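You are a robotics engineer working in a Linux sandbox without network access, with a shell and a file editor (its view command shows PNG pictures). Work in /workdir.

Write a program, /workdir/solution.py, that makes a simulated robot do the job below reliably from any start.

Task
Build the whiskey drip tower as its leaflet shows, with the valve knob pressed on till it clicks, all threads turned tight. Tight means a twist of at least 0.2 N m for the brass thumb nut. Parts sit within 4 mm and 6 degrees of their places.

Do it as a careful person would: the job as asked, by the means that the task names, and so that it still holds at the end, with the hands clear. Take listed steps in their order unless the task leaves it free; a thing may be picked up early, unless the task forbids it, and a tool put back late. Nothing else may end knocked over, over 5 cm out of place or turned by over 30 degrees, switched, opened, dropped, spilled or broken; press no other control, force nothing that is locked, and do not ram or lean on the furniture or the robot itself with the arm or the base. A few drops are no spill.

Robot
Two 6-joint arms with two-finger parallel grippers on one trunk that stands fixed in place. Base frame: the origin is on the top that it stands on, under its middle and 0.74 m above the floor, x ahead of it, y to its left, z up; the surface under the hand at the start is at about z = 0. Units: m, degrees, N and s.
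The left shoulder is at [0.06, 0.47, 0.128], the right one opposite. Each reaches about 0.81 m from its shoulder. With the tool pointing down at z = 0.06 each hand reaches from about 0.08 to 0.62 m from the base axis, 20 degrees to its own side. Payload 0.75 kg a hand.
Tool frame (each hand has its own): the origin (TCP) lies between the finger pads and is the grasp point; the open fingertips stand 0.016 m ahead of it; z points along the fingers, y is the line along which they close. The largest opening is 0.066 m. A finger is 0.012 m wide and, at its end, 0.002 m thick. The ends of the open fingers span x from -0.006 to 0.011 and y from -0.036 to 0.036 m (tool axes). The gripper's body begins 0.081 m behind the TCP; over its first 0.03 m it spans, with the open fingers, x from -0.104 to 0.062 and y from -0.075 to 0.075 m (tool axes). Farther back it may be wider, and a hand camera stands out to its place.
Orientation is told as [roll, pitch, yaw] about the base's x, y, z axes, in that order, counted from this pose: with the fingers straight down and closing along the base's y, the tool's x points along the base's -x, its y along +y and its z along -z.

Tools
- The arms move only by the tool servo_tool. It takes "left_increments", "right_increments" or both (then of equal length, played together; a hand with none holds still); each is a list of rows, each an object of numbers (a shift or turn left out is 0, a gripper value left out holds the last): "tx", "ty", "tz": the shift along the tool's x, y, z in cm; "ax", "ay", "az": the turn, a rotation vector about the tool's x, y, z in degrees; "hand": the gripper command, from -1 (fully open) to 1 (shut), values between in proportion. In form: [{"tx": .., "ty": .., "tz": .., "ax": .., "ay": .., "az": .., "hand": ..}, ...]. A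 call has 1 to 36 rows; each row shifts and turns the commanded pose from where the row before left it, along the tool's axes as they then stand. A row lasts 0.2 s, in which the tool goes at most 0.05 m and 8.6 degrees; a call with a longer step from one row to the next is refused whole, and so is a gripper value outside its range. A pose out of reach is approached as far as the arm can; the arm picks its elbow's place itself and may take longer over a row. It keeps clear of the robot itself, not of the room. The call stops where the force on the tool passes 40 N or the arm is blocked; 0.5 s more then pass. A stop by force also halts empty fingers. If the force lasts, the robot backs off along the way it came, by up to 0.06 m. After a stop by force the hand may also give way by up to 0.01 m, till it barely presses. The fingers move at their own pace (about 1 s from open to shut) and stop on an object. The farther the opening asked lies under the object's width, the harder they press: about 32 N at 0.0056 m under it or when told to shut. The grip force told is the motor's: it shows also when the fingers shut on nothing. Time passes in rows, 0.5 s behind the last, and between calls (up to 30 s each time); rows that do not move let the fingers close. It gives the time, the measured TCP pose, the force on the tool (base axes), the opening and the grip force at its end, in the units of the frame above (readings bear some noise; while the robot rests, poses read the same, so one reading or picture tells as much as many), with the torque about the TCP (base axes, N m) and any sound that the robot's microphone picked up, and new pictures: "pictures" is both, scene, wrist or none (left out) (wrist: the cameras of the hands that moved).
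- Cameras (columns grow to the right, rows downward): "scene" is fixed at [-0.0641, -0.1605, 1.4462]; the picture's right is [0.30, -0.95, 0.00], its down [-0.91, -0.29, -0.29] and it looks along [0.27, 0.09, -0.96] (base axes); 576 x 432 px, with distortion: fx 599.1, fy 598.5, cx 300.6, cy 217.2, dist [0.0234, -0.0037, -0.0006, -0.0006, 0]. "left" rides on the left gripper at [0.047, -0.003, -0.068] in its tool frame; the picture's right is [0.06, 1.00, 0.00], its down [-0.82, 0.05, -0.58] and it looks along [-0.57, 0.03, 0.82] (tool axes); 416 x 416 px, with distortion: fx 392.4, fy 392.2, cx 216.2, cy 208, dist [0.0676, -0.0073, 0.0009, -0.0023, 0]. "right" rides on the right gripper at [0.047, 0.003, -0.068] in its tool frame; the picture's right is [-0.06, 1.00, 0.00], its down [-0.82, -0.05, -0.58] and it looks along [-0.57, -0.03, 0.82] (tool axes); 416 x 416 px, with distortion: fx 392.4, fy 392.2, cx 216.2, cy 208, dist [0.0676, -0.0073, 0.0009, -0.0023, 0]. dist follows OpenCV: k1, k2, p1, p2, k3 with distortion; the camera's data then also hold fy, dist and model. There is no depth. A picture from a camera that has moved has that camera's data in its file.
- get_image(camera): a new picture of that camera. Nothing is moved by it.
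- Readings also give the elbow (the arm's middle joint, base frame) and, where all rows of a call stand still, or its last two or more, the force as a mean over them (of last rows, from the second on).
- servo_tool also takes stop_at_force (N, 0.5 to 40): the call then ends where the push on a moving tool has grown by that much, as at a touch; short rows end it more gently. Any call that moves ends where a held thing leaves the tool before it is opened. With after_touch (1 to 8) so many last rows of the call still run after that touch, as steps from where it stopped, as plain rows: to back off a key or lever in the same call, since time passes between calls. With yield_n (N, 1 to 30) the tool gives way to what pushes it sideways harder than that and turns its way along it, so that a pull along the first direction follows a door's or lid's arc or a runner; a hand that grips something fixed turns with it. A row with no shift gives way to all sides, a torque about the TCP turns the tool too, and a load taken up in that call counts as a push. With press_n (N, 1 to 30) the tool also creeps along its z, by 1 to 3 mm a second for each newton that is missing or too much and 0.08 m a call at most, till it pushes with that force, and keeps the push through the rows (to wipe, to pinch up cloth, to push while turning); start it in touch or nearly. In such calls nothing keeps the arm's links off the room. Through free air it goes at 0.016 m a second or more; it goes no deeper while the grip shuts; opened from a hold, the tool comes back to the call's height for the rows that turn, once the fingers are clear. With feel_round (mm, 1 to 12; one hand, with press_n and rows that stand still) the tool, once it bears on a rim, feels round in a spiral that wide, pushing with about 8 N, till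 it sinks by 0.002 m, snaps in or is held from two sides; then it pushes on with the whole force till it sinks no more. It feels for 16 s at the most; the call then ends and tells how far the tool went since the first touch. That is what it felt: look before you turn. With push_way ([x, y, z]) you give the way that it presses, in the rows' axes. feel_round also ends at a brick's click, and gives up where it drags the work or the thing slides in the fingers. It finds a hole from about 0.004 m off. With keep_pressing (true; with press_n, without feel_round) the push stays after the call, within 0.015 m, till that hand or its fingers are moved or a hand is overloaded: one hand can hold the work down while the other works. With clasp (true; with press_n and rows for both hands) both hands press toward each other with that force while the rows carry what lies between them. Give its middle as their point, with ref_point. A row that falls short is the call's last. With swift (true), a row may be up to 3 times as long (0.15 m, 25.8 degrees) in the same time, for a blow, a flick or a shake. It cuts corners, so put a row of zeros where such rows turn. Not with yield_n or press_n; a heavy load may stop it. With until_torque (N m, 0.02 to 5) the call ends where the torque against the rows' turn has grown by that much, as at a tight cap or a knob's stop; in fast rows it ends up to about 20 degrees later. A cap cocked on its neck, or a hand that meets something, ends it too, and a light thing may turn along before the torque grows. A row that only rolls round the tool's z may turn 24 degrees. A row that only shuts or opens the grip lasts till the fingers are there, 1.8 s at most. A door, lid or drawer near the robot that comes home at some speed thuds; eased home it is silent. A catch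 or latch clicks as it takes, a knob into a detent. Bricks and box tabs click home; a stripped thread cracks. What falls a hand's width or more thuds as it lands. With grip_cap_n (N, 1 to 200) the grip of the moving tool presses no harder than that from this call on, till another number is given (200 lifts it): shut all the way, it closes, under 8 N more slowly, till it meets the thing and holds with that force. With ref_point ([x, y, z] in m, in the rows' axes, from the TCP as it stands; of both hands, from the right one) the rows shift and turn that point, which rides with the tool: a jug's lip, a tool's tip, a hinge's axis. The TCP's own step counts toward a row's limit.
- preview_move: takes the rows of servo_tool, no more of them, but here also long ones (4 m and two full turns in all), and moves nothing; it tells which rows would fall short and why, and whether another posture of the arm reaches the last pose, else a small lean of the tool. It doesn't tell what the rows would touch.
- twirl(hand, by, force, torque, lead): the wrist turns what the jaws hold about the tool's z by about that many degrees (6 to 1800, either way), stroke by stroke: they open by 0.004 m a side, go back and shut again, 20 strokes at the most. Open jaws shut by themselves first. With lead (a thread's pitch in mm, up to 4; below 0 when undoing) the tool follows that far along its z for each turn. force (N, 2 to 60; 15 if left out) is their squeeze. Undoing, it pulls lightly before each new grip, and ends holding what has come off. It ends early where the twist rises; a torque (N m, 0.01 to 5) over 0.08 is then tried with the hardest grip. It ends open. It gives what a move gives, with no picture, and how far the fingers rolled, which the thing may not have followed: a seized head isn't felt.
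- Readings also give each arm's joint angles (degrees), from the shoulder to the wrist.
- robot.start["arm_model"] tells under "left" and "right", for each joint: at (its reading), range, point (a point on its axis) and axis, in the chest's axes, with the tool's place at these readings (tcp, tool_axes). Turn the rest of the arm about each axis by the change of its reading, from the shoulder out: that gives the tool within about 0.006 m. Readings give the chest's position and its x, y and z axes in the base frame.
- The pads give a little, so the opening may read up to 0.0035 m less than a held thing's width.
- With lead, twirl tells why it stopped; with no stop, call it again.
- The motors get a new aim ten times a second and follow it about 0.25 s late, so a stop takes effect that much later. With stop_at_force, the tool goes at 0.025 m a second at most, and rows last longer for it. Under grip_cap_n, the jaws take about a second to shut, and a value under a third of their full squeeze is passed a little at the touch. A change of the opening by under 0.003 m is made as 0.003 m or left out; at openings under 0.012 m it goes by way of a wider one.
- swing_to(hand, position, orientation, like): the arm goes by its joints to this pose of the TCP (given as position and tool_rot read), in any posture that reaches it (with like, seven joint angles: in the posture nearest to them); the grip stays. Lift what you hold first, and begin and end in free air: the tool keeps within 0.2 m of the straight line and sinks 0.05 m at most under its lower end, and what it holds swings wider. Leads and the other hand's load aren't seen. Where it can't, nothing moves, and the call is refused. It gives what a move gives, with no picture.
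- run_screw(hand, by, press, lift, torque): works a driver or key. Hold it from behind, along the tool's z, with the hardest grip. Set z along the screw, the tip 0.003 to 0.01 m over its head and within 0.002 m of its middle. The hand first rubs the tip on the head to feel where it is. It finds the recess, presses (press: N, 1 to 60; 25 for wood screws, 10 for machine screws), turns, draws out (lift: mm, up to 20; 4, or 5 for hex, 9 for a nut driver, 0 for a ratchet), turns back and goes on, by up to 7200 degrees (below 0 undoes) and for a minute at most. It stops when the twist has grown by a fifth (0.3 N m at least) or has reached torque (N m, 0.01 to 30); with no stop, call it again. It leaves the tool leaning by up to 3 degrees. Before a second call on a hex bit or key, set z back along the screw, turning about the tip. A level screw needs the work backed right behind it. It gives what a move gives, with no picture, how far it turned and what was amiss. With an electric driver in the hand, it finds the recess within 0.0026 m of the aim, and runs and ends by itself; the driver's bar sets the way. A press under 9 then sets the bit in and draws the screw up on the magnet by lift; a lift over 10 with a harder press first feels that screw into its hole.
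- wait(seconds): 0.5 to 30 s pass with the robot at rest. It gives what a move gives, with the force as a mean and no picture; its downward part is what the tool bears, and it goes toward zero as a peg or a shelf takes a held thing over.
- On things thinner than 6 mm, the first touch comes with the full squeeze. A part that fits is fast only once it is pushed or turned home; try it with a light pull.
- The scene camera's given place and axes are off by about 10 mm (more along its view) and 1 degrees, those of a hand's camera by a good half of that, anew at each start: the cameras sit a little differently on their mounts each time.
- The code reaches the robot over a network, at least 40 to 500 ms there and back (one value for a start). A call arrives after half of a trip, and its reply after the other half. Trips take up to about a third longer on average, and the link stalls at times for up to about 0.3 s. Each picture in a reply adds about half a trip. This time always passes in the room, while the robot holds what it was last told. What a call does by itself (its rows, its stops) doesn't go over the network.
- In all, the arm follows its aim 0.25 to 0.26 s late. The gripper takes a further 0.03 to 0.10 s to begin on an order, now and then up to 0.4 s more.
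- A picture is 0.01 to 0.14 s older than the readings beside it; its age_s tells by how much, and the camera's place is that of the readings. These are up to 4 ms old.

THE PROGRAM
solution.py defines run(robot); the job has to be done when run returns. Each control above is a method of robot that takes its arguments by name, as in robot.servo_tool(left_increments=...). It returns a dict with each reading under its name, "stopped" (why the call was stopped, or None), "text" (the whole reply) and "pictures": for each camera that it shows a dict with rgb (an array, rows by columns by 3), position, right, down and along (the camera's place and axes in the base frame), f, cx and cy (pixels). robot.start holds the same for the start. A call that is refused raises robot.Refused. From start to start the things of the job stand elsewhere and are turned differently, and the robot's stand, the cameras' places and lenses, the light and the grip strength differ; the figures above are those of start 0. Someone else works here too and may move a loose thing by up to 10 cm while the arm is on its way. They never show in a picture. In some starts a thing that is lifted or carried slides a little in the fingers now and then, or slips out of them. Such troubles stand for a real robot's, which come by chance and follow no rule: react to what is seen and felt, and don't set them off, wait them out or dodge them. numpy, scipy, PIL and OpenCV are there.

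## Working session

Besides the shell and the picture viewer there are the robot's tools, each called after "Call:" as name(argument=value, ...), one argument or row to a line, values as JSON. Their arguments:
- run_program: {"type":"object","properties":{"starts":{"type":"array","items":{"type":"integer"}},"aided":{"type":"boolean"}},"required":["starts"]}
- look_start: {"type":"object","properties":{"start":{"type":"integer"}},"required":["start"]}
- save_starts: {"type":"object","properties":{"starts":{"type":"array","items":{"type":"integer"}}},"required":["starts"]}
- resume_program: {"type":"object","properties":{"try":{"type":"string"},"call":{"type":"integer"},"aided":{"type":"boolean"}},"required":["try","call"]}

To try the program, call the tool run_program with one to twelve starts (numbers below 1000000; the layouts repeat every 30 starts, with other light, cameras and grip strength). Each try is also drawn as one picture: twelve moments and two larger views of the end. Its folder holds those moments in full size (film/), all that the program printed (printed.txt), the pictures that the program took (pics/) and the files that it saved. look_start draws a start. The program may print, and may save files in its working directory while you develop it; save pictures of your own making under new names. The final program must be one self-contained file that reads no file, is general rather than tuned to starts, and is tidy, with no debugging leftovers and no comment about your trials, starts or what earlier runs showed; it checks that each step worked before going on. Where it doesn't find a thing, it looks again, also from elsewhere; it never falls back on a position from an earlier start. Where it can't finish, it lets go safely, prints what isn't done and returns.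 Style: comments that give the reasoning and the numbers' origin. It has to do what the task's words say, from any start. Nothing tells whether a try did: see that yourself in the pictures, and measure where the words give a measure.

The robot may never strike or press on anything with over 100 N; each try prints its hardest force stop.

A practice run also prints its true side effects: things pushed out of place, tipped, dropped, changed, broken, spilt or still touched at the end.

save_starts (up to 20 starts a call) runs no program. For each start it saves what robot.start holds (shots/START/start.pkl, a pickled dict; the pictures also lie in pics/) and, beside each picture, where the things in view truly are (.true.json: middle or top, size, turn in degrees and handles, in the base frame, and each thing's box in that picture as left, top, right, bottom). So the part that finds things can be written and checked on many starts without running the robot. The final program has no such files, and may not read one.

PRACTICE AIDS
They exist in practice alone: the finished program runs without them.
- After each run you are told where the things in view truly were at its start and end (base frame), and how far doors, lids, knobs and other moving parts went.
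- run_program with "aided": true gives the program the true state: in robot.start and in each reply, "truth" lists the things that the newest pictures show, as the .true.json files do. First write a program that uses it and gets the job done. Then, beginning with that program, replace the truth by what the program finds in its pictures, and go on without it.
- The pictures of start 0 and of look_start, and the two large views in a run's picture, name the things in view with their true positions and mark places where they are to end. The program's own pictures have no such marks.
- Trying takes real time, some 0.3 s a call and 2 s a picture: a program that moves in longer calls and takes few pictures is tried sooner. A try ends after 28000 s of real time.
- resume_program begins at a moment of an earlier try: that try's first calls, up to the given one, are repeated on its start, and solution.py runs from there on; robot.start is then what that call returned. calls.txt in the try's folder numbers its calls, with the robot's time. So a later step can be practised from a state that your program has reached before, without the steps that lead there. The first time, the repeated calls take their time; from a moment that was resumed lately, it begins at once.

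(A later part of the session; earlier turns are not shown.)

```bash
cd /workdir && cat src/p_job.py
```

```text
# ---------------------------------------------------------------- the job

# The leaflet's order. Heights follow from the parts' forms, counted from the table. A rod has two edges: its tip,
# and the end of its thread.
ROD = (250, 229.5)
STEPS = ([Step(FLASK, FOOT, (0, 0), 18, [24])] + [Step(SHORT, FOOT, rod, 18, ROD) for rod in ROD_PLACES]
         + [Step(DECK, FOOT, (0, 0), 106, ROD), Step(JAR, DECK, (0, 0), 92, [92 + COLLAR / MM], clear=114),
            Step(FILTER, JAR, (0, 0), 118, [162]), Step(BASKET, FILTER, (0, 0), 122, [194, 162], clear=196),
            Step(SPREADER, FILTER, (0, 0), 178, [194], clear=196)]
         + [Step(LONG, FOOT, rod, 114, ROD) for rod in ROD_PLACES] + [Step(DECK, FOOT, (0, 0), 222, ROD)]
         + [Step(NUT, FOOT, rod, 237, [250]) for rod in ROD_PLACES]
         + [Step(TANK, DECK, (0, 0), 208, [208 + COLLAR / MM], clear=230), Step(VALVE, TANK, (0, 0), 223, [232], clear=290),
            Step(LID, TANK, (0, 0), 283, [314, 304, 290]), Step(KNOB, VALVE, (0, 0), 304, [314])])
TRIES = 8           # at one step, before the job is given up
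PATIENCE = 8000     # seconds after which a trouble is not tried again; the whole job takes about 3500


class Builder(Turner):
    def __init__(self, robot):
        super().__init__(robot)
        self.secured = set()    # the steps whose nut is tight, or whose knob has clicked
        self.plan = None        # the one that is being carried out
        self.weighed = set()    # (step, part) for which it has been worked out whether the part is in the way

    def is_placed(self, step):
        return step in self.placed and self.placed[step].fitted

    def is_done(self, step):
        return self.is_placed(step) and (step in self.secured or step.shape not in (NUT, KNOB))

    def next_step(self):
        return next((step for step in STEPS if not self.is_done(step)), None)

    def over_tower(self, pose):
        return length((pose[:3, 3] - self.foot.pose[:3, 3])[:2]) < 0.085

    def set_aside(self, arm):
        """Puts the load down on the handiest free spot that there is a way to."""
        for place in sorted(self.free_places(arm.load), key=lambda place: self.best_tool(arm, place)[1])[:3]:
            with contextlib.suppress(NoWay):
                return self.put_down(arm, place) if arm.load else None
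        raise NoWay("the load cannot be put down")

    def calm(self, step, keep=False):
        """After a trouble: takes both hands away, and puts down what is still held, unless it is kept for another go."""
        self.link.call("wait", seconds=1)
        self.shaken = True
        for arm in sorted(self.arms, key=lambda arm: arm.load is not None):
            arm.stay()
            if arm.holding and not (arm.load.shape is KNOB and self.link.clicked):
                if self.over_tower(arm.tool @ arm.hold) and self.height_over(arm, self.seat_of(step)) < step.clear + 0.01:
                    self.lift_off(arm, step)
                if keep:
                    continue
                self.set_aside(arm)
            elif arm.load:
                part, pose = arm.load, arm.tool @ arm.hold
                part.pose = self.seat_of(step) if self.over_tower(pose) else frame(pose[:3, 3] * (1, 1, 0))
                part.astray, arm.load = True, None
                arm.grip(min(OPEN, arm.grasp.width + 0.008))
            elif arm.width < OPEN - 2 * MM and self.link.reading[arm.name + "_grip_force"] > 5:
                arm.grip(min(OPEN, arm.width + 0.01))
            if arm.tool[2, 3] < 0.15 or self.room.gaps(arm, arm.joints) < 0.015:
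                self.withdraw(arm)
            self.park(arm)

    def find_caught(self, part, step, views):
        """Looks for a part at all heights of its way onto its seat: upright, or else askew."""
        seat, heights = self.seat_of(step), np.arange(0, step.clear + 0.004, 0.004)
        hiding = self.hiding(part)
        best = max((fit([Guess(part.shape, raised(seat, height), 2.5 * MM, 3 * DEG, hiding=hiding)], views)[0]
                    for height in heights), key=lambda guess: guess.score)
        say('   caught?', (best.pose - seat)[:3, 3] / MM, 'tilt %.1f score %.2f' % (tilt_of(best.pose) / DEG, best.score)) #D
        shot('caught', views, [best]) #D
        if seen_well(best, 0.72):
            return [Part(part.shape, best.pose)]
        return find_parts([part.shape], views, seat[:3, 3] + heights[:, None] * UP,
                          [each for each in self.room.known() if each.shape is part.shape])

    def recover(self, part, step):
        """Finds a part that has gone astray: on its seat, caught on the way there, or lying about."""
        found, keep_out = [], []
        if part.shape is step.shape and self.over_tower(part.pose):
            arm, seat = self.nearer_arm(part.middle), self.seat_of(step)
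            keep_out = [drum(seat, part.shape.radius + 0.01, 0, step.clear + part.shape.height)]
            self.room.unseen = keep_out
            try:
                self.find_tower(arm)
                if self.inspect(step, part, arm):
                    return
                span = step.clear + part.shape.height
                views = self.watch(arm, carry(self.seat_of(step), span / 2 * UP), [part],
                                   (0.3, 0.36) if span > 0.15 else (0.2, 0.26))
                self.park(arm)
            finally:
                self.room.unseen = []
            found = self.find_caught(part, step, views)
        found = found or self.search(part.shape, part.middle, keep_out)
        if length(found[0].middle - part.middle) < 6 * MM:
            # It had not moved, so it does not show from where the plan had the hand.
            self.shun_plan()
        self.room.parts.remove(part)
        self.take_in(found)

    def shun_plan(self):
        if self.plan and self.plan not in self.failed:
            self.failed.append(self.plan)

    def make_room(self, step):
        """Before a deck goes on: a plan to move away a part that it would hem in, if there is one."""
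        for part in self.room.parts if step.shape is DECK else ():
            if (part.shape in GRASPS and part.shape is not DECK and not part.fitted and (step, part) not in self.weighed
                    and length((part.middle - self.foot.middle)[:2]) < 0.22):
                self.weighed.add((step, part))
                due = max(i for i, each in enumerate(STEPS) if each.shape is part.shape)
                if plan := self.hemmed_in(part, STEPS[:due]):
                    return plan
        return None

    def advance(self, step):
        """Makes one move toward having a step's part on its seat."""
        for part in [part for part in self.room.parts if part.astray]:
            self.recover(part, step)
        if self.shaken:
            arm = min(self.arms, key=lambda arm: (arm.load is not None, length(arm.tool[:3, 3] - self.foot.middle)))
            self.find_tower(arm)
            self.park(arm)
        if self.is_placed(step):
            return
        if not any(arm.load for arm in self.arms):
            if all(part.fitted for part in self.room.parts if part.shape is step.shape):
                self.take_in(self.search(step.shape))
            self.clear_away()
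            self.plan = plan = self.make_room(step) or self.choose(step)
            say('  plan', plan.part.shape.name.split()[-1], plan.arm.name, 'lean', plan.grasp.lean, 'w', plan.grasp.width / MM, 'cost %.1f' % plan.cost, 'fall', plan.place.fall, 'from', plan.part.pose[:3, 3] / MM, '' if plan.place.final else ('RELAY', plan.place.pose[:3, 3] / MM)) #D
            self.link.clicked = False
            if not self.pick(plan):
                say('  MOVED') #D
                return
            if plan.place.final and self.carry_on(plan.arm, step, plan.place.fall):
                return
            plan.arm.glide(raised(plan.arm.tool, self.lift_for(plan.part, plan.arm.tool @ plan.arm.hold)))
        if self.plan.place.final:
            self.install(self.plan.arm, step, self.plan.place.fall)
        else:
            self.put_down(self.plan.arm, self.plan.place)

    def attempt(self, step):
        for _ in range(7):
            self.advance(step)
            if self.is_placed(step):
                break
        else:
            raise Trouble("the %s cannot be taken as it has to be" % step.shape.name)
        self.plan = None
        if step.shape is NUT:
            self.tighten(self.placed[step])
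        if step.shape is KNOB and not self.link.clicked:
            self.placed.pop(step).fitted = False
            raise Trouble("the knob sits on its stem but has not clicked")
        self.secured.add(step)

    def press_home(self, arm, seat):
        """Pushes the started knob down harder and harder, until it clicks; a push fit takes up to 25 N."""
        for force in range(4, 34, 4):
            if self.link.clicked:
                break
            arm.bear_down(force, carry(arm.tool @ arm.hold, KNOB.middle))
            say('      bear', force, ((arm.tool @ arm.hold)[:3, 3] - seat[:3, 3]) / MM, 'tilt %.1f' % (tilt_of(arm.tool @ arm.hold) / DEG), 'F', arm.force, self.link.reading[arm.name + '_moment']) #D
        arm.bear_down(0, seat[:3, 3])
        say('      eased', ((arm.tool @ arm.hold)[:3, 3] - seat[:3, 3]) / MM, 'F', arm.force) #D

    def take_home(self, arm, step, seat, fall):
        """Takes a guided load the rest of its way and lets go; tells whether it did.

        One that jams high up is never let go, since it would perch or fall far. One that jams just over its seat is
        let go, to be taken afresh, since pulling it off could lift what it is wedged on.
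        """
        if step.shape is KNOB:
            self.press_home(arm, seat)
        elif not self.lower(arm, seat, fall) and self.height_over(arm, seat) > min(step.gates[-1] - 2 * MM, 0.015):
            return False
        part = self.release(arm)
        self.withdraw(arm)
        part.pose, part.astray = seat, True
        if not self.inspect(step, part, arm, seat):
            raise Trouble("the %s is not on its seat" % part.shape.name)
        return True

    def carry_on(self, arm, step, fall):
        """If the part just gripped was caught on the way to its seat, takes it on from there; tells whether it did."""
        pose, seat = arm.load.pose, self.seat_of(step)
        x, y, height = pose[:3, 3] - seat[:3, 3]
        return (math.hypot(x, y) < 5 * MM and -4 * MM < height < step.clear - MM and tilt_of(pose) < 10 * DEG
                and self.take_home(arm, step, frame(pose[:3, 3] - height * UP, turn(2, yaw_of(pose))), fall))

    def install(self, arm, step, fall):
        """Puts the load on its seat."""
        for _ in range(3):
            seat = self.line_up(arm, step, Place(self.seat_of(step), step.clear, fall))
            if seat is None:
                continue
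            if (all(self.pass_gate(arm, seat, gate, guided=gate < step.gates[0]) for gate in step.gates)
                    and self.take_home(arm, step, seat, fall)):
                return
            self.lift_off(arm, step)
        raise Trouble("the %s does not go on" % step.shape.name)

    def build(self):
        """Works at the first step that is not done, until all are or one has failed too often."""
        failures, troubled = dict.fromkeys(STEPS, 0), None
        while step := self.next_step():
            say('STEP', STEPS.index(step), step.shape.name, 't=%.0f' % self.link.reading['t']) #D
            if STEPS.index(step) >= LAST: return #D
            try:
                if troubled:
                    # Every other time the load stays in the hand, since putting it down has risks of its own.
                    self.calm(troubled, keep=troubled is step and failures[step] % 2 == 1)
                    troubled = None
                self.attempt(step)
                self.failed = []
                keep(self, 'done%d' % STEPS.index(step)) #D
            except Trouble as trouble:
                say('  TROUBLE', trouble) #D
                keep(self, 'trouble') #D
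                troubled = troubled or step
                self.shun_plan()
                failures[step] += 1
                if failures[step] == TRIES or self.link.reading["t"] > PATIENCE:
                    raise

    def stand_back(self):
        """Leaves both hands empty and clear, as far as that can still be done."""
        step = self.next_step() or STEPS[-1]
        for _ in range(3):
            with contextlib.suppress(Trouble):
                return self.calm(step)
        # With no way to a free spot, a load is eased down onto whatever is under it.
        for arm in self.arms:
            with contextlib.suppress(Trouble):
                while arm.load:
                    height = arm.tool[2, 3]
                    arm.press(-UP, 3, rows=15)
                    if arm.tool[2, 3] > height - 0.01:
                        self.release(arm)
                self.withdraw(arm)


def run(robot):
    builder = Builder(robot)
    try:
        builder.survey()
        builder.build()
    except Trouble as trouble:
        print("Giving up:", trouble)
    builder.stand_back()
    left = [step.shape.name for step in STEPS if not builder.is_done(step)]
    print("Not done: " + ", ".join(left) if left else "The drip tower is built.")
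```

```bash
cd /workdir && cat src/a_base.py src/b_arm.py
```

```text
import collections
import contextlib
import copy
import functools
import itertools
import math
import re

import cv2
import numpy as np
from scipy import linalg, ndimage, optimize
from scipy.sparse import csgraph
from scipy.spatial.transform import Rotation

MM = 0.001
DEG = math.pi / 180
UP = np.array([0.0, 0.0, 1.0])


class Trouble(Exception):
    """A step went wrong; the caller may look again and have another go."""


class NoWay(Trouble):
    """No free way or grasp was found."""


class Stopped(Trouble):
    """The robot ended a move early: by force, by torque, or because the load left the hand."""


# ---------------------------------------------------------------- geometry

def turn(axis, angle):
    """Rotation matrices about coordinate axis 0, 1 or 2, for one angle or an array of them."""
    angle = np.asarray(angle, float)
    i, j = (axis + 1) % 3, (axis + 2) % 3
    matrix = np.zeros(angle.shape + (3, 3))
    matrix[..., axis, axis] = 1
    matrix[..., i, i] = matrix[..., j, j] = np.cos(angle)
    matrix[..., j, i] = np.sin(angle)
    matrix[..., i, j] = -np.sin(angle)
    return matrix


def frame(position=(0, 0, 0), rotation=np.eye(3)):
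    """4 x 4 poses from positions and rotation matrices (both may be stacks)."""
    position, rotation = np.asarray(position, float), np.asarray(rotation, float)
    pose = np.zeros(np.broadcast_shapes(position.shape[:-1], rotation.shape[:-2]) + (4, 4))
    pose[..., :3, :3] = rotation
    pose[..., :3, 3] = position
    pose[..., 3, 3] = 1
    return pose


def turn_pose(yaw):
    return frame(rotation=turn(2, yaw))


def inverse(pose):
    rotation = np.swapaxes(pose[..., :3, :3], -1, -2)
    return frame(-(rotation @ pose[..., :3, 3:])[..., 0], rotation)


def nudge(six):
    """The pose made of a shift (first three numbers) and a rotation vector."""
    return frame(six[:3], cv2.Rodrigues(np.array(six[3:6], float))[0])


def rotation_vector(rotation):
    return Rotation.from_matrix(rotation).as_rotvec()


def carry(pose, points):
    """Points given in a pose's own axes, in the axes that the pose is given in."""
    return np.asarray(points, float) @ np.swapaxes(pose[..., :3, :3], -1, -2) + (
        pose[..., None, :3, 3] if pose.ndim > 2 else pose[:3, 3])


def raised(pose, height):
    return frame((0, 0, height)) @ pose


def length(vectors):
    return np.linalg.norm(vectors, axis=-1)


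def unit(vectors):
    return vectors / np.maximum(length(vectors), 1e-12)[..., None]


def tilt_of(pose):
    return math.acos(np.clip(pose[2, 2], -1, 1))


def yaw_of(pose):
    return math.atan2(pose[1, 0], pose[0, 0])


def leaning(heading, lean):
    """Tool axes with the fingers closing level and leaning from straight down toward `heading`.

    A positive lean has the hand's camera on top, a negative one has it underneath.
    """
    return turn(2, heading) @ turn(1, math.pi - np.asarray(lean)) @ turn(2, math.pi)


def upright_to(axis):
    """The rotation that tips z onto `axis` by the shortest way."""
    axis = unit(np.asarray(axis, float))
    hinge = np.array([-axis[1], axis[0], 0.0])
    hinge = unit(hinge) if length(hinge) > 1e-9 else np.array([1.0, 0.0, 0.0])
    return cv2.Rodrigues(hinge * math.acos(np.clip(axis[2], -1, 1)))[0]


def between(start, end, step, swing):
    """Poses on the straight way from `start` to `end` (both included), at most `step` and `swing` apart."""
    shift, spin = end[:3, 3] - start[:3, 3], rotation_vector(start[:3, :3].T @ end[:3, :3])
    share = np.linspace(0, 1, 2 + int(max(length(shift) / step, length(spin) / swing)))[:, None]
    return frame(start[:3, 3] + share * shift, start[:3, :3] @ Rotation.from_rotvec(share * spin).as_matrix())


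# ---------------------------------------------------------------- the arms

# Link lengths and joint ranges are those of robot.start["arm_model"], unwound to all joints at zero.
UPPER_ARM = np.array([0.05955, 0.0, 0.3])
FOREARM, HAND = 0.3, 0.1997
FULL_REACH = 0.601      # from shoulder to wrist, with the elbow at the end of the range below
# The ranges keep some degrees off the stops, off the stretched elbow (11 degrees) and off the
# straight wrist, where the robot's own solver could jump to another posture.
JOINT_LOW = np.array([-170, -95, 26, -165, 14, -171]) * DEG
JOINT_HIGH = np.array([170, 66, 172, 165, 122, 171]) * DEG
RUN_UP = np.array([0.6, 1.6, 1.4, 0.9, 1.0, 0.8]) * DEG     # enough to take each joint out of its sticking
STIFFNESS = np.array([290, 290, 310, 90, 115, 25])  # N m per radian: torque read over how far a joint trails
OPEN = 0.066


def deadband(joints):
    """How far each joint's command has to lead before friction lets it follow.

    Measured by coming to the same posture from both sides. The shoulder's grows with the arm's weight on it.
    """
    elbow_reach = (turn(1, joints[1]) @ UPPER_ARM)[0]
    return np.array([0.14, np.clip(0.52 + 1.75 * elbow_reach, 0.25, 0.92), 0.36, 0.15, 0.2, 0.13]) * DEG


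class Arm:
    """One arm: its true kinematics (found by calibration) and its moves in joint space."""

    def __init__(self, link, name):
        self.link, self.name = link, name
        self.side = 1.0 if name == "right" else -1.0
        self.shoulder = np.array([0.06, -0.47 * self.side, 0.128])
        self.offset = np.zeros(6)       # true joint angles less the read ones
        self.base = np.eye(4)           # small error in the place of the whole arm
        self.told_mount = inverse(self.read_pose()) @ told_camera(link.reading["pictures"][name])
        self.mount = self.told_mount    # the camera's true place in the tool's axes
        self.aim = self.joints          # the joints' command, leaving aside what holds up the arm's weight
        # The last pose arrived at, the way each joint came to it, and the trim of the aim that it took.
        self.goal, self.sense, self.trim = self.tool, np.zeros(6), np.zeros(6)
        self.opening = OPEN             # the room that the fingers take up
        self.load = None                # the part in the hand
        self.hold = np.eye(4)           # its pose in the tool's axes
        self.grasp = None               # and how it was taken

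    def chain(self, joints):
        """Elbow, wrist and tool pose of the ideal arm."""
        q = np.moveaxis(np.asarray(joints, float), -1, 0)
        axes = turn(2, self.side * q[0]) @ turn(1, q[1])
        elbow = self.shoulder + axes @ UPPER_ARM
        axes = axes @ turn(1, q[2])
        wrist = elbow + FOREARM * axes[..., 2]
        axes = axes @ turn(2, self.side * q[3]) @ turn(1, q[4]) @ turn(2, self.side * q[5])
        return elbow, wrist, frame(wrist + HAND * axes[..., 2], axes)

    def unchain(self, pose):
        """Joints of the ideal arm for a tool pose, elbow up; NaN where it is out of reach."""
        reach = pose[..., :3, 3] - HAND * pose[..., :3, 2] - self.shoulder
        upper, crook = length(UPPER_ARM), math.atan2(UPPER_ARM[0], UPPER_ARM[2])
        cosine = ((reach ** 2).sum(-1) - upper ** 2 - FOREARM ** 2) / (2 * upper * FOREARM)
        bend = np.arccos(np.where(abs(cosine) <= 1, cosine, np.nan))
        waist = np.arctan2(reach[..., 1], reach[..., 0])
        lift = (np.arctan2(length(reach[..., :2]), reach[..., 2]) - crook
                - np.arctan2(FOREARM * np.sin(bend), upper + FOREARM * np.cos(bend)))
        rest = np.swapaxes(turn(2, waist) @ turn(1, lift + bend + crook), -1, -2) @ pose[..., :3, :3]
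        return np.stack([self.side * waist, lift, bend + crook,
                         self.side * np.arctan2(rest[..., 1, 2], rest[..., 0, 2]),
                         np.arccos(np.clip(rest[..., 2, 2], -1, 1)),
                         self.side * np.arctan2(rest[..., 2, 1], -rest[..., 2, 0])], -1)

    def tool_at(self, joints):
        return self.base @ self.chain(joints + self.offset)[2]

    def joints_for(self, pose):
        return self.unchain(inverse(self.base) @ pose) - self.offset

    @staticmethod
    def in_range(joints, slack=0.0):
        """Whether postures keep to the ranges, with the block on the gripper off the forearm and the wrist off
        the waist's axis, where the waist's angle would be left to chance."""
        _, lift, elbow, _, bend, roll = np.moveaxis(joints, -1, 0)
        outward = turn(1, lift)[..., 0, :] @ UPPER_ARM + FOREARM * np.sin(lift + elbow)
        return (((joints > JOINT_LOW - slack) & (joints < JOINT_HIGH + slack)).all(-1) & (outward > 0.08 - 0.3 * slack)
                & (bend < 102 * DEG + np.maximum(abs(roll) - 35 * DEG, 0) / 2 + slack))

    def read_pose(self):
        reading = self.link.reading
        angles = Rotation.from_euler("xyz", reading[self.name + "_tool_rot"], degrees=True)
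        return frame(reading[self.name + "_position"], angles.as_matrix() @ np.diag([-1.0, 1.0, -1.0]))

    def finer_joints(self, pose):
        """The pose is told more finely than the joint angles, so take them from it where that agrees."""
        told = np.delete(self.link.reading[self.name + "_joint angles"], 2) * DEG
        joints = self.unchain(pose)
        return joints if (abs(joints - told) < 0.5 * DEG).all() else told

    @property
    def joints(self):
        return self.finer_joints(self.read_pose())

    @property
    def tool(self):
        return self.tool_at(self.joints)

    @property
    def width(self):
        return self.link.reading[self.name + "_grip_width"]

    @property
    def holding(self):
        """Whether the fingers stand as they should on the load; the pads give by up to 3.5 mm."""
        return self.load is not None and -4.5 * MM < self.width - self.grasp.width < 2 * MM

    @property
    def force(self):
        return np.array(self.link.reading[self.name + "_wrist_force"])

    def twist_about(self, point):
        """The torque on the tool about the upright line through a point, friction included."""
        moment = self.link.reading[self.name + "_moment"]
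        return (moment + np.cross(self.tool[:3, 3] - point, self.force))[2]

    def play(self, aims, **options):
        """Commands joint aims, one a row, counted on from the last aim."""
        poses, rows = self.chain(np.vstack([self.aim, aims]))[2], []
        for start, end in zip(poses, poses[1:]):
            # A row may go 0.05 m and turn 8.6 degrees.
            pieces = between(start, end, 0.048, 8.4 * DEG)
            for step in inverse(pieces[:-1]) @ pieces[1:]:
                values = np.r_[step[:3, 3] * 100, rotation_vector(step[:3, :3]) / DEG]
                rows.append(dict(zip(("tx", "ty", "tz", "ax", "ay", "az"), map(float, values))))
        for first in range(0, len(rows), 36):
            reading = self.link.call("servo_tool", **{self.name + "_increments": rows[first:first + 36]}, **options)
            if reading["stopped"]:
                self.stay()
                raise Stopped("the %s arm was stopped: %s" % (self.name, reading["stopped"]))
        self.aim = np.array(aims[-1])
        track(self) #D

    @staticmethod
    def led(path, here, sense):
        """Aims for waypoints, with each joint led by its deadband in the sense (-1 to 1) that it last moved in."""
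        aims = []
        for joints in path:
            moving = abs(joints - here) > 0.03 * DEG
            sense = np.where(moving, np.sign(joints - here), sense)
            here = np.where(moving, joints, here)
            aims.append(joints + sense * deadband(joints))
        return np.array(aims)

    def follow(self, path, **options):
        """Goes through joint waypoints. Any lag beyond the deadband is put down to sag and made up for."""
        here = self.joints
        sense = np.clip((self.aim - here) / deadband(here), -1, 1)
        self.aim = here + sense * deadband(here)
        self.play(self.led(path, here, sense), **options)

    def paced(self, corners, step=0.03, swing=6 * DEG):
        """Waypoints along a polyline in joint space, eased in and out so that the arm does not overshoot."""
        corners = np.vstack([self.joints, corners])
        fine = np.vstack([np.linspace(a, b, 2 + int(abs(b - a).max() / DEG))[1:]
                          for a, b in zip(corners, corners[1:])])
        fine = np.vstack([corners[0], fine])
        poses = self.chain(fine)[2]
        steps = inverse(poses[:-1]) @ poses[1:]
        effort = np.maximum(length(steps[:, :3, 3]) / step, length(rotation_vector(steps[:, :3, :3])) / swing)
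        effort = np.r_[0, np.cumsum(np.maximum(effort, abs(np.diff(fine, axis=0)).max(1) / (12 * DEG)) + 1e-9)]
        speeds = np.ones(math.ceil(effort[-1] + 0.9) + (effort[-1] > 1))
        speeds[0] = 0.6
        speeds[-1] = 0.3
        if len(speeds) > 2:
            speeds[-2] = 0.7
        marks = np.cumsum(speeds) / speeds.sum() * effort[-1]
        return np.stack([np.interp(marks, effort, column) for column in fine.T], -1)

    def straight(self, goal):
        """Joint waypoints that keep the tool on the straight way to a pose."""
        return self.joints_for(between(self.tool, goal, 0.01, 3 * DEG)[1:])

    def glide(self, goal, step=0.02, **options):
        """Moves the tool straight to a pose."""
        path = self.straight(goal)
        if not self.in_range(path, 3.5 * DEG).all() or abs(np.diff(np.vstack([self.joints, path]), axis=0)).max() > 1:
            raise NoWay("the %s arm cannot follow a straight way" % self.name)
        self.follow(self.paced(path, step), **options)

    def miss(self, goal):
        """How far the underside of the load, or else the TCP, is from where it would be with the tool at a pose."""
        point = self.hold[:3, 3] if self.load else np.zeros(3)
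        return carry(goal, point) - carry(self.tool, point)

    def arrive(self, goal, way, tolerance=0.7 * MM):
        """Brings the tool to rest at a pose, ready to go on along `way`.

        Friction stops a joint short by an amount that is hard to foresee but, to half a millimetre, the same
        after the same run-up. So the run-up is repeated, with the aim trimmed by the mean of what was missed.
        """
        end, start = self.joints_for(np.array([goal, frame(-0.014 * way) @ goal]))
        if not self.in_range(np.array([start, end]), 3 * DEG).all() or abs(end - self.joints).max() > 40 * DEG:
            raise NoWay("the %s arm cannot get there" % self.name)
        sense = np.where(end > start, 1, -1)
        first = start - sense * np.maximum(RUN_UP - abs(end - start), 0)
        trim = lead = sense * deadband(end)
        ramp = np.vstack([first - 2 * lead, np.linspace(first, end, 7)])
        self.follow(self.paced([first], 0.02))
        for gain in (0.8, 0.55, 0.4, 0.3):
            self.play(ramp + trim)
            miss = self.miss(goal)
            say('      arrive', miss / MM) #D
            trim = trim + (0.9 if length(miss) > 2.5 * MM else gain) * (end - self.joints)
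            if length(miss - way * (miss @ way)) < tolerance and abs(miss @ way) < 3 * tolerance:
                break
        # After a run-up each joint trails its command by just the deadband, which ties the aim to the joints again.
        self.trim = (end + trim - self.aim) / 2 + self.joints - end
        self.aim, self.goal, self.sense = self.joints + lead, goal, sense

    def edge_down(self, goal):
        """Like `arrive`, for a load that is on a rod and cannot be swung about: the run-up is straight up and down."""
        top = raised(goal, 9 * MM)
        for _ in range(4):
            self.go_through(np.vstack([between(self.goal, top, 6 * MM, DEG), between(top, goal, 2 * MM, DEG)[1:]]))
            miss = self.miss(goal)
            say('      edge', miss / MM, 'F', self.force) #D
            if length(miss * (1, 1, 0.3)) < 0.55 * MM:
                break
            self.trim = self.better_trim()

    def go_through(self, poses, trims=None, **options):
        """Goes on from the last arrival, which is about the first of the poses, with its trim or with one for each row."""
        path = self.joints_for(poses)
        if not self.in_range(path, 4 * DEG).all():
            raise NoWay("the %s arm cannot go on" % self.name)
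        aims = self.led(path[1:], path[0], self.sense)
        trims = [self.trim] if trims is None else trims
        self.play(aims + trims, **options)
        self.goal, self.sense, self.trim = poses[-1], np.sign(aims[-1] - path[-1]), trims[-1]

    def go_on(self, goal, step=0.008, **options):
        self.go_through(between(self.goal, goal, step, 5 * DEG), **options)
        say('      go_on', self.miss(goal) / MM, 'F', self.force) #D

    def better_trim(self):
        """The trim that would make up for about half of what the last move has missed its goal by.

        A tool that has stayed high may be bearing on something, so only a little of that miss counts.
        """
        held_up = max(-self.miss(self.goal)[2] - 2 * MM, 0)
        return self.trim + 0.6 * (self.joints_for(raised(self.goal, held_up)) - self.joints)

    def stay(self):
        """Takes the tool's present pose as the last arrival, after the robot has moved it by its own feeling."""
        self.aim, self.goal = self.joints, self.tool
        self.trim = -self.sense * deadband(self.aim)

    def press(self, way, force, rows=4, **options):
        """Lets the robot creep along `way` until it pushes with a force."""
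        before = self.tool #D
        reading = self.link.call("servo_tool", **{self.name + "_increments": [{"tz": 0.0}] * rows}, press_n=force,
                                 push_way=[float(part) for part in way @ self.tool[:3, :3]], **options)
        say('      press', (self.tool[:3, 3] - before[:3, 3]) / MM, 'F', self.force) #D
        self.stay()
        return reading

    def bear_down(self, force, point):
        """Pushes straight down at a point that rides with the tool.

        The arm is far stiffer along the hand than across it, so aiming lower would push sideways as much as down.
        Instead each joint is wound up like a spring, by the torque that the force asks of it.
        """
        here = self.joints
        moved = carry(self.tool_at(here + 1e-4 * np.eye(6)) @ inverse(self.tool), [point])[:, 0]
        wind = -force * (moved[:, 2] - point[2]) / 1e-4 / STIFFNESS
        self.play(np.linspace(self.aim, here + wind + np.clip(3 * wind, -deadband(here), deadband(here)), 6)[1:])

    def grip(self, opening, **options):
        """Sets the fingers to an opening; 0 shuts them on whatever lies between."""
        hand = float(np.clip(1 - 2 * opening / OPEN, -1, 1))
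        self.link.call("servo_tool", **{self.name + "_increments": [{"hand": hand}]}, **options)
        self.opening = self.width

    def look(self):
        picture = self.link.robot.get_image(camera=self.name)["pictures"][self.name]
        joints = self.finer_joints(told_camera(picture) @ inverse(self.told_mount))
        return View(picture, self, joints)


class Link:
    """The robot and its latest readings."""

    def __init__(self, robot):
        self.robot, self.reading = robot, robot.start
        self.clicked = False    # whether a click has been heard since this was last cleared

    def call(self, control, **arguments):
        try:
            self.reading = getattr(self.robot, control)(**arguments)
        except self.robot.Refused as refusal:
            raise Trouble("%s was refused: %s" % (control, refusal))
        note(self.reading) #D
        self.clicked |= bool(re.search("heard.*(snap|click)", self.reading["text"]))
        return self.reading
```

```bash
cd /workdir && cat src/h_parts.py src/m_plan.py src/o_turn.py
```

```text
def tube(bore, outer, height, bevel):
    return [(bore + bevel, 0), (outer, 0), (outer, height), (bore + bevel, height), (bore, height - bevel), (bore, bevel)]


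# Forms and shades are as measured in close pictures of the parts.
PALE, RED, BLACK = ((-0.5, -2), (2, -0.08)), ((-1.2, 0.22), (0.1, 2)), ((-3, -1), (-0.3, 0.15))
WOODEN, WALNUT = ((-0.55, -0.2), (0.35, 0.25)), ((-0.8, -0.35), (-0.12, 0.08))
BRASS, STEEL = ((-0.8, -0.2), (1, 2)), ((-0.5, -0.6), (0.4, 0.05))
ROD_PLACES = [(0, 55), (-55, -40), (55, -40)]
FOOT = Shape("tower foot", PALE, plate=((-90, -75, 0), (90, 85, 18)),
             turned=[(0, 0, [(29.5, 18), (33, 18), (33, 24), (29.5, 24)])]
             + [(x, y, [(0, 18), (4, 18), (4, 247), (2.8, 250), (0, 250)]) for x, y in ROD_PLACES])
DECK = Shape("walnut tower deck", WALNUT, plate=((-68, -54, 0), (68, 69, 8)),
             bores=[(0, 0, 24.6)] + [(x, y, 5) for x, y in ROD_PLACES])
FLASK = Shape("catch flask", PALE, [(0, 0), (28, 0), (28, 34), (14.8, 54), (14.8, 68), (12.2, 68), (12.2, 53.5),
                                    (25.4, 33.5), (25.4, 3), (0, 3)], glassy=True)
JAR = Shape("clear spice jar", PALE, [(2, 0), (5, 0), (23.7, 13), (23.7, 22), (29, 22), (29, 70), (26, 70), (26, 26),
                                      (2.8, 26)], glassy=True)
TANK = Shape("amber whiskey tank", RED, [(2, 0), (5, 0), (23.7, 13), (23.7, 22), (29, 22), (29, 82), (26.3, 82),
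                                         (26, 26), (4, 26)], glassy=True)
FILTER = Shape("stem filter", PALE, [(0, 0), (24.7, 0), (24.7, 4), (6, 4), (6, 76.5), (4.6, 78), (0, 78)])
BASKET = Shape("spice basket", RED, [(7, 0), (24.7, 0), (24.7, 56), (21.4, 56), (21.4, 4), (7, 4)])
SPREADER = Shape("drip spreader", PALE, [(6.5, 0), (27, 0), (27, 4), (12, 4), (12, 16), (6.5, 16)])
VALVE = Shape("valve rod", STEEL, [(0, 0), (3, 0), (3, 9), (6, 9), (6, 80), (5, 81), (3.5, 81), (3.5, 90), (2.7, 91),
                                   (0, 91)])
LID = Shape("tank lid", WOODEN, [(6.6, 0), (25.3, 0), (25.3, 7), (29, 7), (29, 19), (6.6, 19)])
SHORT = Shape("short copper spacer", RED, tube(4.5, 8, 88, 0.8))
LONG = Shape("long black spacer", BLACK, tube(4.5, 8, 108, 0.8))
NUT = Shape("brass thumb nut", BRASS, [(4.6, 0), (7.5, 0), (7.5, 5.2), (12.8, 5.2), (12.8, 15), (4.6, 15)])
KNOB = Shape("black valve knob", BLACK, [(4, 0), (11, 0), (11, 14), (9, 17), (0, 17), (0, 10), (4, 10)])
STAND = Shape("ring stand", WOODEN, [(24.5, 0), (29.5, 0), (29.5, 23), (24.5, 23)])
HELD_VALVE = Shape("valve rod in its holder", STEEL, [(0, 0), (9, 0), (9, 13), (6, 13), (6, 83), (5, 84), (3.5, 84),
                                                      (3.5, 93), (2.7, 94), (0, 94)])
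HOLDER = Shape("valve rod's holder", WOODEN, [(3.5, 0), (9, 0), (9, 13), (3.5, 13)])
TRAY = Shape("tray", WOODEN, plate=((-150, -150, 0), (150, 150, 8)))
NESTING = [{STAND, JAR}, {STAND, TANK}, {HOLDER, VALVE}]
KIT = [DECK] * 2 + [SHORT, LONG, NUT] * 3 + [FLASK, JAR, FILTER, BASKET, SPREADER, TANK, HELD_VALVE, LID, KNOB]


# ---------------------------------------------------------------- choosing a grasp

class Grasp:
    """A way to hold a part: the pads close on `width` at `point` (part's axes, mm), `ahead` of the TCP."""

    def __init__(self, point, heading, lean, width, ahead, cost, play):
        self.tool = frame(np.array(point) * MM, leaning(heading * DEG, lean * DEG)) @ frame((0, 0, -ahead * MM))
        self.width, self.lean, self.cost = width * MM, lean, cost
        self.opening = min(OPEN, self.width + play * MM)


def grasps(*grips, steepest=80, plays=(15,)):
    """Grasps at all leans for grips given as (point, heading, width, ahead, cost); the fingers open `plays` wider."""
    leans = [side * lean for lean in (8, 16, 24, 31, 38, 44, 50, 57, 64, 72, 80) for side in (1, -1) if lean <= steepest]
    return [Grasp(point, heading, lean, width, ahead, cost + ((abs(lean) - 45) / 35) ** 2 + (15 - play) / 6, play)
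            for point, heading, width, ahead, cost in grips for lean in leans for play in plays]


def across(width, height, ahead, cost=0.0):
    return (0, 0, height), 0, width, ahead, cost


# Squat parts go between the very fingertips, whose lowest corner is then about 8 mm under the given height.
# A deck is taken by the web between its big hole and an edge.
GRASPS = {
    FLASK: grasps(across(29.6, 63, 10), across(56, 24, 9, 1)),
    SHORT: grasps(across(16, 76, 6), across(16, 62, 6, 0.2), across(16, 46, 6, 0.6), across(16, 62, 12.5, 2)),
    LONG: grasps(across(16, 96, 6), across(16, 80, 6), across(16, 62, 6, 0.2), across(16, 46, 6, 0.6),
                 across(16, 72, 12.5, 2)),
    DECK: grasps(*[(point, heading + back, width, 13, 0) for back in (0, 180) for point, heading, width in (
        ((0, -39.3, 7), 0, 29.4), ((0, 46.8, 7), 0, 44.4), ((46.3, 0, 7), 90, 43.4), ((-46.3, 0, 7), 90, 43.4))],
        steepest=50),
    JAR: grasps(across(58, 61, 9), across(58, 48, 8, 0.2)),
    FILTER: grasps(across(12, 69, 9), across(12, 58, 8, 0.3), across(12, 58, 12, 1.5), across(12, 42, 11, 2)),
    BASKET: grasps(across(49.4, 51.5, 11)),
    SPREADER: grasps(across(24, 13.5, 12), plays=(15, 8)),
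    NUT: grasps(across(25.6, 10.5, 11), across(25.6, 15, 12, 1.5), plays=(15, 8)),
    TANK: grasps(across(58, 72, 9), across(58, 58, 8, 0.2)),
    VALVE: grasps(across(12, 77, 10), across(12, 79, 13, 2)),
    LID: grasps(across(58, 16.5, 12)),
    KNOB: grasps(across(22, 10.5, 11), across(22, 15, 12, 1.5), plays=(15, 8)),
}
SPINS = turn_pose(np.arange(0, 360, 7.5) * DEG)


def overturned(part):
    return part.shape.round and tilt_of(part.pose) > 125 * DEG


def grasps_for(part):
    """A part that has landed upside down is taken by its widest piece, only to be laid on its side."""
    if not overturned(part):
        return GRASPS[part.shape]
    _, radius, bottom, top = max(part.shape.bands, key=lambda band: (band[1], band[3] - band[2]))
    choices = grasps(across(2 * radius / MM, max((part.shape.height - (bottom + top) / 2) / MM, 10.5), 10.5))
    for grasp in choices:
        grasp.tool = frame(2 * part.shape.middle, turn(0, math.pi)) @ grasp.tool
    return choices


def tools_at(pose, shape, choices):
    """Tool poses (grasps x turns) for a part at a pose; a round part may be taken from any side."""
    if shape.round and tilt_of(pose) > 5 * DEG:
        # The turns count from the one that has the fingers closing level.
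        pose = pose @ turn_pose(math.atan2(pose[2, 1], pose[2, 0]))
    return pose @ (SPINS if shape.round else SPINS[:1]) @ np.array([grasp.tool for grasp in choices])[:, None]


def course_cost(room, arm, courses, openings, without, cost=None):
    """The worst crowding over several stacks of tool poses (grasps x turns), skipping what is ruled out already."""
    joints = [arm.joints_for(tools) for tools in courses]
    cost = np.zeros(joints[0].shape[:-1]) if cost is None else cost.copy()
    for before, after in zip(joints[:1] + joints, joints):
        cost[~arm.in_range(after) | (abs(after - before).max(-1) > 70 * DEG)] = np.inf
    for postures in joints:
        for opening in np.unique(openings):
            left = np.isfinite(cost) & (openings == opening)[:, None]
            if left.any():
                cost[left] = np.maximum(cost[left], room.crowding(arm, postures[left], opening, without))
    return cost


class Place:
    """Where a load is put: its pose, how far over that it comes near something, and how far it is left to fall."""

    def __init__(self, pose, entry=0.0, fall=0.0, final=False):
        self.pose, self.entry, self.fall, self.final = pose, entry, fall, final


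class Plan:
    def __init__(self, cost=np.inf, part=None, arm=None, grasp=None, place=None):
        self.cost, self.part, self.arm, self.grasp, self.place = cost, part, arm, grasp, place


def cheapest(plans):
    return min(plans, key=lambda plan: plan.cost, default=Plan())


LIFT = 0.04         # takes a part out of a stand or holder, and over the small parts around it
RUN_IN = 0.045      # the straight last piece of the way to a grasp


class Planner(Bench):
    def __init__(self, robot):
        super().__init__(robot)
        self.failed = []    # the plans that went wrong at the present step

    def lift_for(self, part, pose):
        """How far a part is taken straight up; one that is caught on the tower goes up until it is off it."""
        stem = [each.pose[2, 3] + each.shape.height for each in self.room.known()
                if each.fitted and distances(carry(pose, [(0, 0, 0), *part.shape.bores * (1, 1, 0)]), each.shape.solids(
                    each.pose)).min() < 0]
        return max([LIFT] + [top + 0.015 - pose[2, 3] for top in stem])

    def pick_costs(self, arm, part, pose, choices):
        tools = tools_at(pose, part.shape, choices)
        courses = [tools, tools @ frame((0, 0, -0.02)), tools @ frame((0, 0, -RUN_IN))]
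        openings = np.array([grasp.opening for grasp in choices])
        cost = course_cost(self.room, arm, courses, openings, [part])
        courses = [raised(tools, share * self.lift_for(part, pose)) for share in (0, 0.5, 1)]
        return tools, course_cost(self.room, arm, courses, openings, [part], cost)

    def place_costs(self, arm, part, place, choices):
        tools = tools_at(place.pose, part.shape, choices)
        widths = np.array([grasp.width for grasp in choices])
        cost = course_cost(self.room, arm, [raised(tools, place.fall)], np.minimum(widths + 8 * MM, OPEN), [part])
        top = place.entry + 0.026
        heights = np.linspace(place.fall, top, 2 + int((top - place.fall) / 0.015))
        return tools, course_cost(self.room, arm, [raised(tools, height) for height in heights], widths, [part], cost)

    def lays(self, part):
        """The poses, over a spot, in which a part may be put down for a while."""
        shape = part.shape
        if not shape.round:
            return turn_pose(yaw_of(self.foot.pose) + np.arange(4) * math.pi / 2)
        if shape is not VALVE and not overturned(part):
            return np.eye(4)[None]
        # A flat part cannot lie on its side, so it is let go leaning to the way that it is to fall.
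        tipped = frame(rotation=turn(1, (72 if shape.radius > 1.4 * shape.height else 90) * DEG)) @ frame(-shape.middle)
        return turn_pose(np.arange(6) * 60 * DEG) @ raised(tipped, -carry(tipped, shape.skin)[:, 2].min())

    def free_places(self, part, count=7):
        """Roomy spots, well apart, where a part can be put down for a while; a pointed one may go into a ring stand."""
        others = [each for each in self.room.parts if not each.astray and all(each is not arm.load for arm in self.arms)]
        places, lays = [], self.lays(part)
        if part.shape in (JAR, TANK) and not overturned(part):
            places = [Place(raised(stand.pose, 1.4 * MM), 0.022) for stand in others if stand.shape is STAND and all(
                length((each.middle - stand.middle)[:2]) > 0.057 for each in others if each.shape.round and each is not stand)]
        spots = np.array([(x, y, 0) for x in np.arange(0.1, 0.6, 0.02) for y in np.arange(-0.45, 0.46, 0.02)])
        trays = [block(tray.pose, (-0.15, -0.15, -1), (0.15, 0.15, 1)) for tray in others if tray.shape is TRAY]
        off_trays = distances(spots, trays)
        spots[off_trays < 0, 2] = TRAY_TOP
        solids = self.room.fixed[1:] + self.room.pegs + [solid for each in others if each.shape is not TRAY
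                                                         for solid in each.shape.solids(each.pose)]
        # A round part needs a disc of free table, a deck a square, which is taken as 4 x 4 small discs.
        radius = disc = max(part.shape.radius, length(carry(lays[0], part.shape.skin)[:, :2]).max())
        discs = np.zeros((1, 3))
        if not part.shape.round:
            radius, disc = 0.075, 0.024
            discs = carry(lays[0], [(x, y, 0) for x, y in itertools.product(np.linspace(-0.052, 0.052, 4), repeat=2)])
        room = distances(spots + np.vstack([discs + 0.012 * UP, discs + 0.06 * UP])[:, None], solids).min(0) - disc
        worth = np.minimum(room, 0.07) - 0.05 * length(spots - (0.28, 0, 0))
        worth[(room < 0.015) | ((off_trays > -0.6 * radius) & (off_trays < radius + 0.012))] = -1
        for _ in range(count if len(lays) == 1 else 4):
            spot = spots[worth.argmax()]
            places += [Place(frame(spot) @ lay) for lay in lays if worth.max() > -1]
            worth[length(spots - spot) < 0.1] = -1
        return places

    def picks(self, part, pose, choices):
        """For each arm, the cost of each grasp on a part at a pose."""
        return {arm: self.pick_costs(arm, part, pose, choices)[1].min(1) for arm in self.arms}

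    def endings(self, part, place, choices):
        return {arm: self.place_costs(arm, part, place, choices)[1].min(1) for arm in self.arms}

    def plan_with(self, part, place, choices, picks, endings, extra=0.0):
        """The best arm and grasp; those like the ones that have failed at this step are shunned."""
        costs = {arm: picks[arm] + endings[arm] + extra + [grasp.cost + sum(
            4 * math.exp(-((plan.grasp.lean - grasp.lean) / 15) ** 2) for plan in self.failed if plan.arm is arm)
            for grasp in choices] for arm in self.arms}
        return cheapest(Plan(cost.min(), part, arm, choices[cost.argmin()], place) for arm, cost in costs.items())

    def plan_aside(self, part):
        """The best way to move a part to a free spot."""
        choices = grasps_for(part)
        picks = self.picks(part, part.pose, choices)
        return cheapest(self.plan_with(part, spot, choices, picks, self.endings(part, spot, choices))
                        for spot in self.free_places(part))

    def choose(self, step):
        """The best first move toward a step: to the seat, or to a spot from which the part can be taken better."""
        loose = [part for part in self.room.parts if part.shape is step.shape and not part.fitted]
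        choices, spots, best = GRASPS[step.shape], None, Plan()
        starts = {part: self.picks(part, part.pose, choices) for part in loose if not overturned(part)}
        # Letting a part slide down the last piece counts against a plan, as does putting it down in between.
        for fall, penalty in ((0, 0), (0.012, 3), (0.03, 6), (0.06, 14)):
            if not starts or best.cost < penalty + 2 or fall and fall > min(step.gates) - 0.008:
                continue
            seat, first = Place(self.seat_of(step), step.clear, fall, final=True), next(iter(starts))
            ending = self.endings(first, seat, choices)
            best = cheapest([best] + [self.plan_with(part, seat, choices, picks, ending, penalty)
                                      for part, picks in starts.items()])
            if best.cost > min(cost.min() for cost in ending.values()) + penalty + 4:
                spots = spots or [(spot, self.picks(first, spot.pose, choices), self.endings(first, spot, choices))
                                  for spot in self.free_places(first)]
                for spot, again, setting in spots:
                    onward = self.plan_with(first, seat, choices, again, ending, penalty + 1).cost
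                    best = cheapest([best] + [self.plan_with(part, spot, choices, picks, setting, onward)
                                              for part, picks in starts.items()])
        if not np.isfinite(best.cost):
            best = cheapest(self.plan_aside(part) for part in loose if overturned(part))
        if not np.isfinite(best.cost):
            raise NoWay("no grasp suits the %s" % step.shape.name)
        return best

    def hemmed_in(self, part, steps):
        """A plan to move a part away, if it would be hard to take once the given steps are done."""
        choices = grasps_for(part)
        self.room.unseen = [solid for step in steps for solid in step.shape.solids(self.seat_of(step))]
        later = min((cost + [grasp.cost for grasp in choices]).min() for cost in self.picks(part, part.pose, choices).values())
        self.room.unseen = []
        plan = self.plan_aside(part) if later > 7 else Plan()
        return plan if plan.cost < later - 2 else None

    def seat_of(self, step):
        return self.foot.pose @ frame(step.spot)

    def best_tool(self, arm, place):
        """The tool's pose and its cost with the load, as it is held, at a place."""
        held = copy.copy(arm.grasp)
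        held.tool = inverse(arm.hold)
        tools, cost = self.place_costs(arm, arm.load, place, [held])
        # Of the turns that a round load allows, one near the present posture is preferred.
        best = np.argmin(cost + 0.3 * np.nan_to_num(abs(arm.joints_for(tools) - arm.joints).max(-1)))
        return tools[0, best], cost[0, best]


# ---------------------------------------------------------------- turning the nuts

# The hands cannot point straight down over the nuts, so they lean and swing about the rod instead of rolling.
TURNING = grasps(across(25.6, 14, 8), steepest=57, plays=(11,))
THREAD_START = 7 * MM       # how far over the deck a nut rests before its thread has taken
NEARLY_DOWN = 1.6 * MM      # a nut that is down reads 0.5 to 1 mm over the deck; a turn takes it 1.25 mm
# The task asks for 0.2 N m. Past its seat a nut's twist grows by 0.01 N m a degree, until the pads slip at about 0.3.
TIGHT = 0.22


def eased(start, end):
    """The angles of a stroke's rows, eased in and out so that the hand does not jerk the tower."""
    share = np.r_[0, np.cumsum([0.4, 0.8] + [1] * int(abs(end - start) / (7 * DEG) - 1.4) + [0.8, 0.4])]
    return start + (end - start) * share / share[-1]


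class Turner(Fitter):
    def plan_strokes(self, nut):
        """The arm, the grasp, the first turn and the angle of the longest free stroke about a nut."""
        best = (-np.inf, None)
        turns = np.arange(len(SPINS))
        deck_top = self.fitted(DECK).pose[2, 3] + DECK.height
        for arm in self.arms:
            tools = tools_at(frame((*nut.pose[:2, 3], deck_top)), NUT, TURNING)
            cost = course_cost(self.room, arm, [tools, raised(tools, THREAD_START + 0.006)],
                               np.array([grasp.opening for grasp in TURNING]), [nut])
            joints = arm.joints_for(tools)
            cost[~(abs(joints - np.roll(joints, 1, 1)).max(-1) < 22 * DEG)] = np.inf
            run_in = course_cost(self.room, arm, [tools @ frame((0, 0, -RUN_IN))], np.full(len(TURNING), OPEN), [nut])
            for count in range(4, 18):
                runs = (turns[:, None] - np.arange(count)) % len(turns)
                worth = math.log(count) - 0.35 * np.maximum(cost[:, runs].max(-1), run_in)
                grasp, first = np.unravel_index(worth.argmax(), worth.shape)
                if worth.max() > best[0]:
                    best = (worth.max(), (arm, TURNING[grasp], SPINS[first], (count - 1) * yaw_of(SPINS[1])))
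        if best[1] is None:
            raise NoWay("no hand can turn the nut")
        return best[1]

    def see_nut(self, arm, nut):
        """Takes a nut's place, and with it the tower's, from a picture; gives how high it stands over the deck."""
        deck, hiding = self.fitted(DECK), self.hiding(nut)
        views = [arm.look()]
        for shift in np.array([(1.5, 1.5, 1.5), (3, 3, 1.5)]) * MM:
            guess = Guess(NUT, nut.pose, shift, DEG, hiding=hiding)
            under = Guess(DECK, deck.pose, shift, (0.2 * DEG, 0.2 * DEG, DEG), hiding=NUT.solids(nut.pose),
                          focus=(nut.middle, 0.06))
            if seen_well(fit([guess, under], views)[0], 0.7):
                break
        gap = carry(inverse(under.pose), guess.pose[:3, 3])[2] - DECK.height
        say('   nut', (guess.pose[:3, 3] - nut.pose[:3, 3]) / MM, 'z %.1f gap %.1f' % (guess.pose[2, 3] / MM, gap / MM), '%.2f %.2f' % (guess.score, under.score)) #D
        shot('nut', fit.views, [guess, under]) #D
        if not seen_well(guess, 0.55):
            raise Trouble("the nut does not show on its rod")
        moved = frame((guess.pose - nut.pose)[:3, 3] * (1, 1, 0))
        for part in self.room.parts:
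            if part.fitted:
                part.pose = moved @ part.pose
        nut.pose = frame(guess.pose[:3, 3])
        return gap

    def tighten(self, nut):
        """Runs a nut down its rod, stroke by stroke, until three readings have shown it tight."""
        nut.pose = frame(nut.pose[:3, 3])
        self.clear_away()
        arm, grasp, first, span = self.plan_strokes(nut)
        say('   strokes', arm.name, grasp.lean, 'span %.0f' % (span / DEG)) #D
        knots = np.r_[0, np.linspace(8 * DEG, span, 5)]

        def tools(angles):
            return nut.pose @ first @ turn_pose(-angles) @ grasp.tool

        def forward(angles, **options):
            rows = np.array([np.interp(angles[1:], knots, column) for column in trims.T]).T
            arm.go_through(tools(angles), rows, **options)

        def back(angle):
            angles = eased(angle, 0)
            arm.go_through(tools(angles), np.linspace(arm.trim, trims[0], len(angles))[1:])
            say('      back', arm.miss(arm.goal) / MM) #D
            trims[0] = arm.better_trim()

        def rehearse(strokes):
            """Strokes with open fingers show how the arm strays along the way, and the twist of its own friction."""
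            friction[:] = 0
            for _ in range(strokes):
                for k in range(1, len(knots)):
                    forward(eased(knots[k - 1], knots[k]))
                    say('      free', arm.miss(arm.goal) / MM, 'twist %.2f' % arm.twist_about(nut.middle)) #D
                    trims[k:] += arm.better_trim() - arm.trim
                    friction[k] += abs(arm.twist_about(nut.middle)) / strokes
                back(span)
            return nut.pose[:2, 3]

        arm.grip(grasp.opening)
        self.room.travel(arm, arm.joints_for(tools(0) @ frame((0, 0, -RUN_IN))))
        self.shaken = True
        self.see_nut(arm, nut)
        arm.arrive(tools(0) @ frame((0, 0, -0.028)), tools(0)[:3, 2])
        arm.go_on(tools(0))
        trims, friction = np.tile(arm.better_trim(), (len(knots), 1)), np.zeros(len(knots))
        rehearsed_at = rehearse(3)
        tight = turned = felt = 0
        resisting = False
        while turned < 9 * 2 * math.pi and felt < 2 * 2 * math.pi:
            gap = self.see_nut(arm, nut)
            if length(arm.miss(tools(0))) > 3 * MM:
                arm.arrive(tools(0), tools(0)[:3, 2], 1.2 * MM)
            if length(nut.pose[:2, 3] - rehearsed_at) > 1.5 * MM:
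                # The strokes have begun to drag the tower, so they no longer run true.
                rehearsed_at = rehearse(2)
            arm.grip(0)
            if not -4.5 * MM < arm.width - grasp.width < 2 * MM:
                raise Trouble("the fingers did not close on the nut")
            if gap > NEARLY_DOWN and not tight and not resisting:
                try:
                    forward(eased(0, span), until_torque=TIGHT)
                    angle = span
                    say('      swing', arm.miss(arm.goal) / MM, 'w %.1f twist %.2f' % (arm.width / MM, arm.twist_about(nut.middle)), arm.force) #D
                except Stopped:
                    angle, resisting = abs(yaw_of(arm.tool @ inverse(tools(0)))), True
            else:
                # Pads that slip walk off the nut and drag the tower, so the last turn is felt out in small steps.
                angle, twist, resisting, began = 0, 0, False, arm.miss(arm.goal)
                while angle < span - 6 * DEG and tight < 3 and length((arm.miss(arm.goal) - began)[:2]) < 2.5 * MM:
                    angles = angle + np.linspace(0, 3 if twist > 0.07 else 6, 3) * DEG
                    angle = angles[-1]
                    forward(angles)
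                    twist = arm.twist_about(nut.middle) - np.interp(angle, knots[1:], friction[1:])
                    tight += twist > TIGHT
                    say('      feel %.0f %.2f w %.1f' % (angle / DEG, twist, arm.width / MM), arm.miss(arm.goal) / MM) #D
                felt += angle
            turned += angle
            arm.grip(grasp.opening)
            if tight == 3:
                gap = self.see_nut(arm, nut)
                self.withdraw(arm)
                if gap > NEARLY_DOWN:
                    break
                return
            back(angle)
        raise Trouble("the nut does not come down tight")
```

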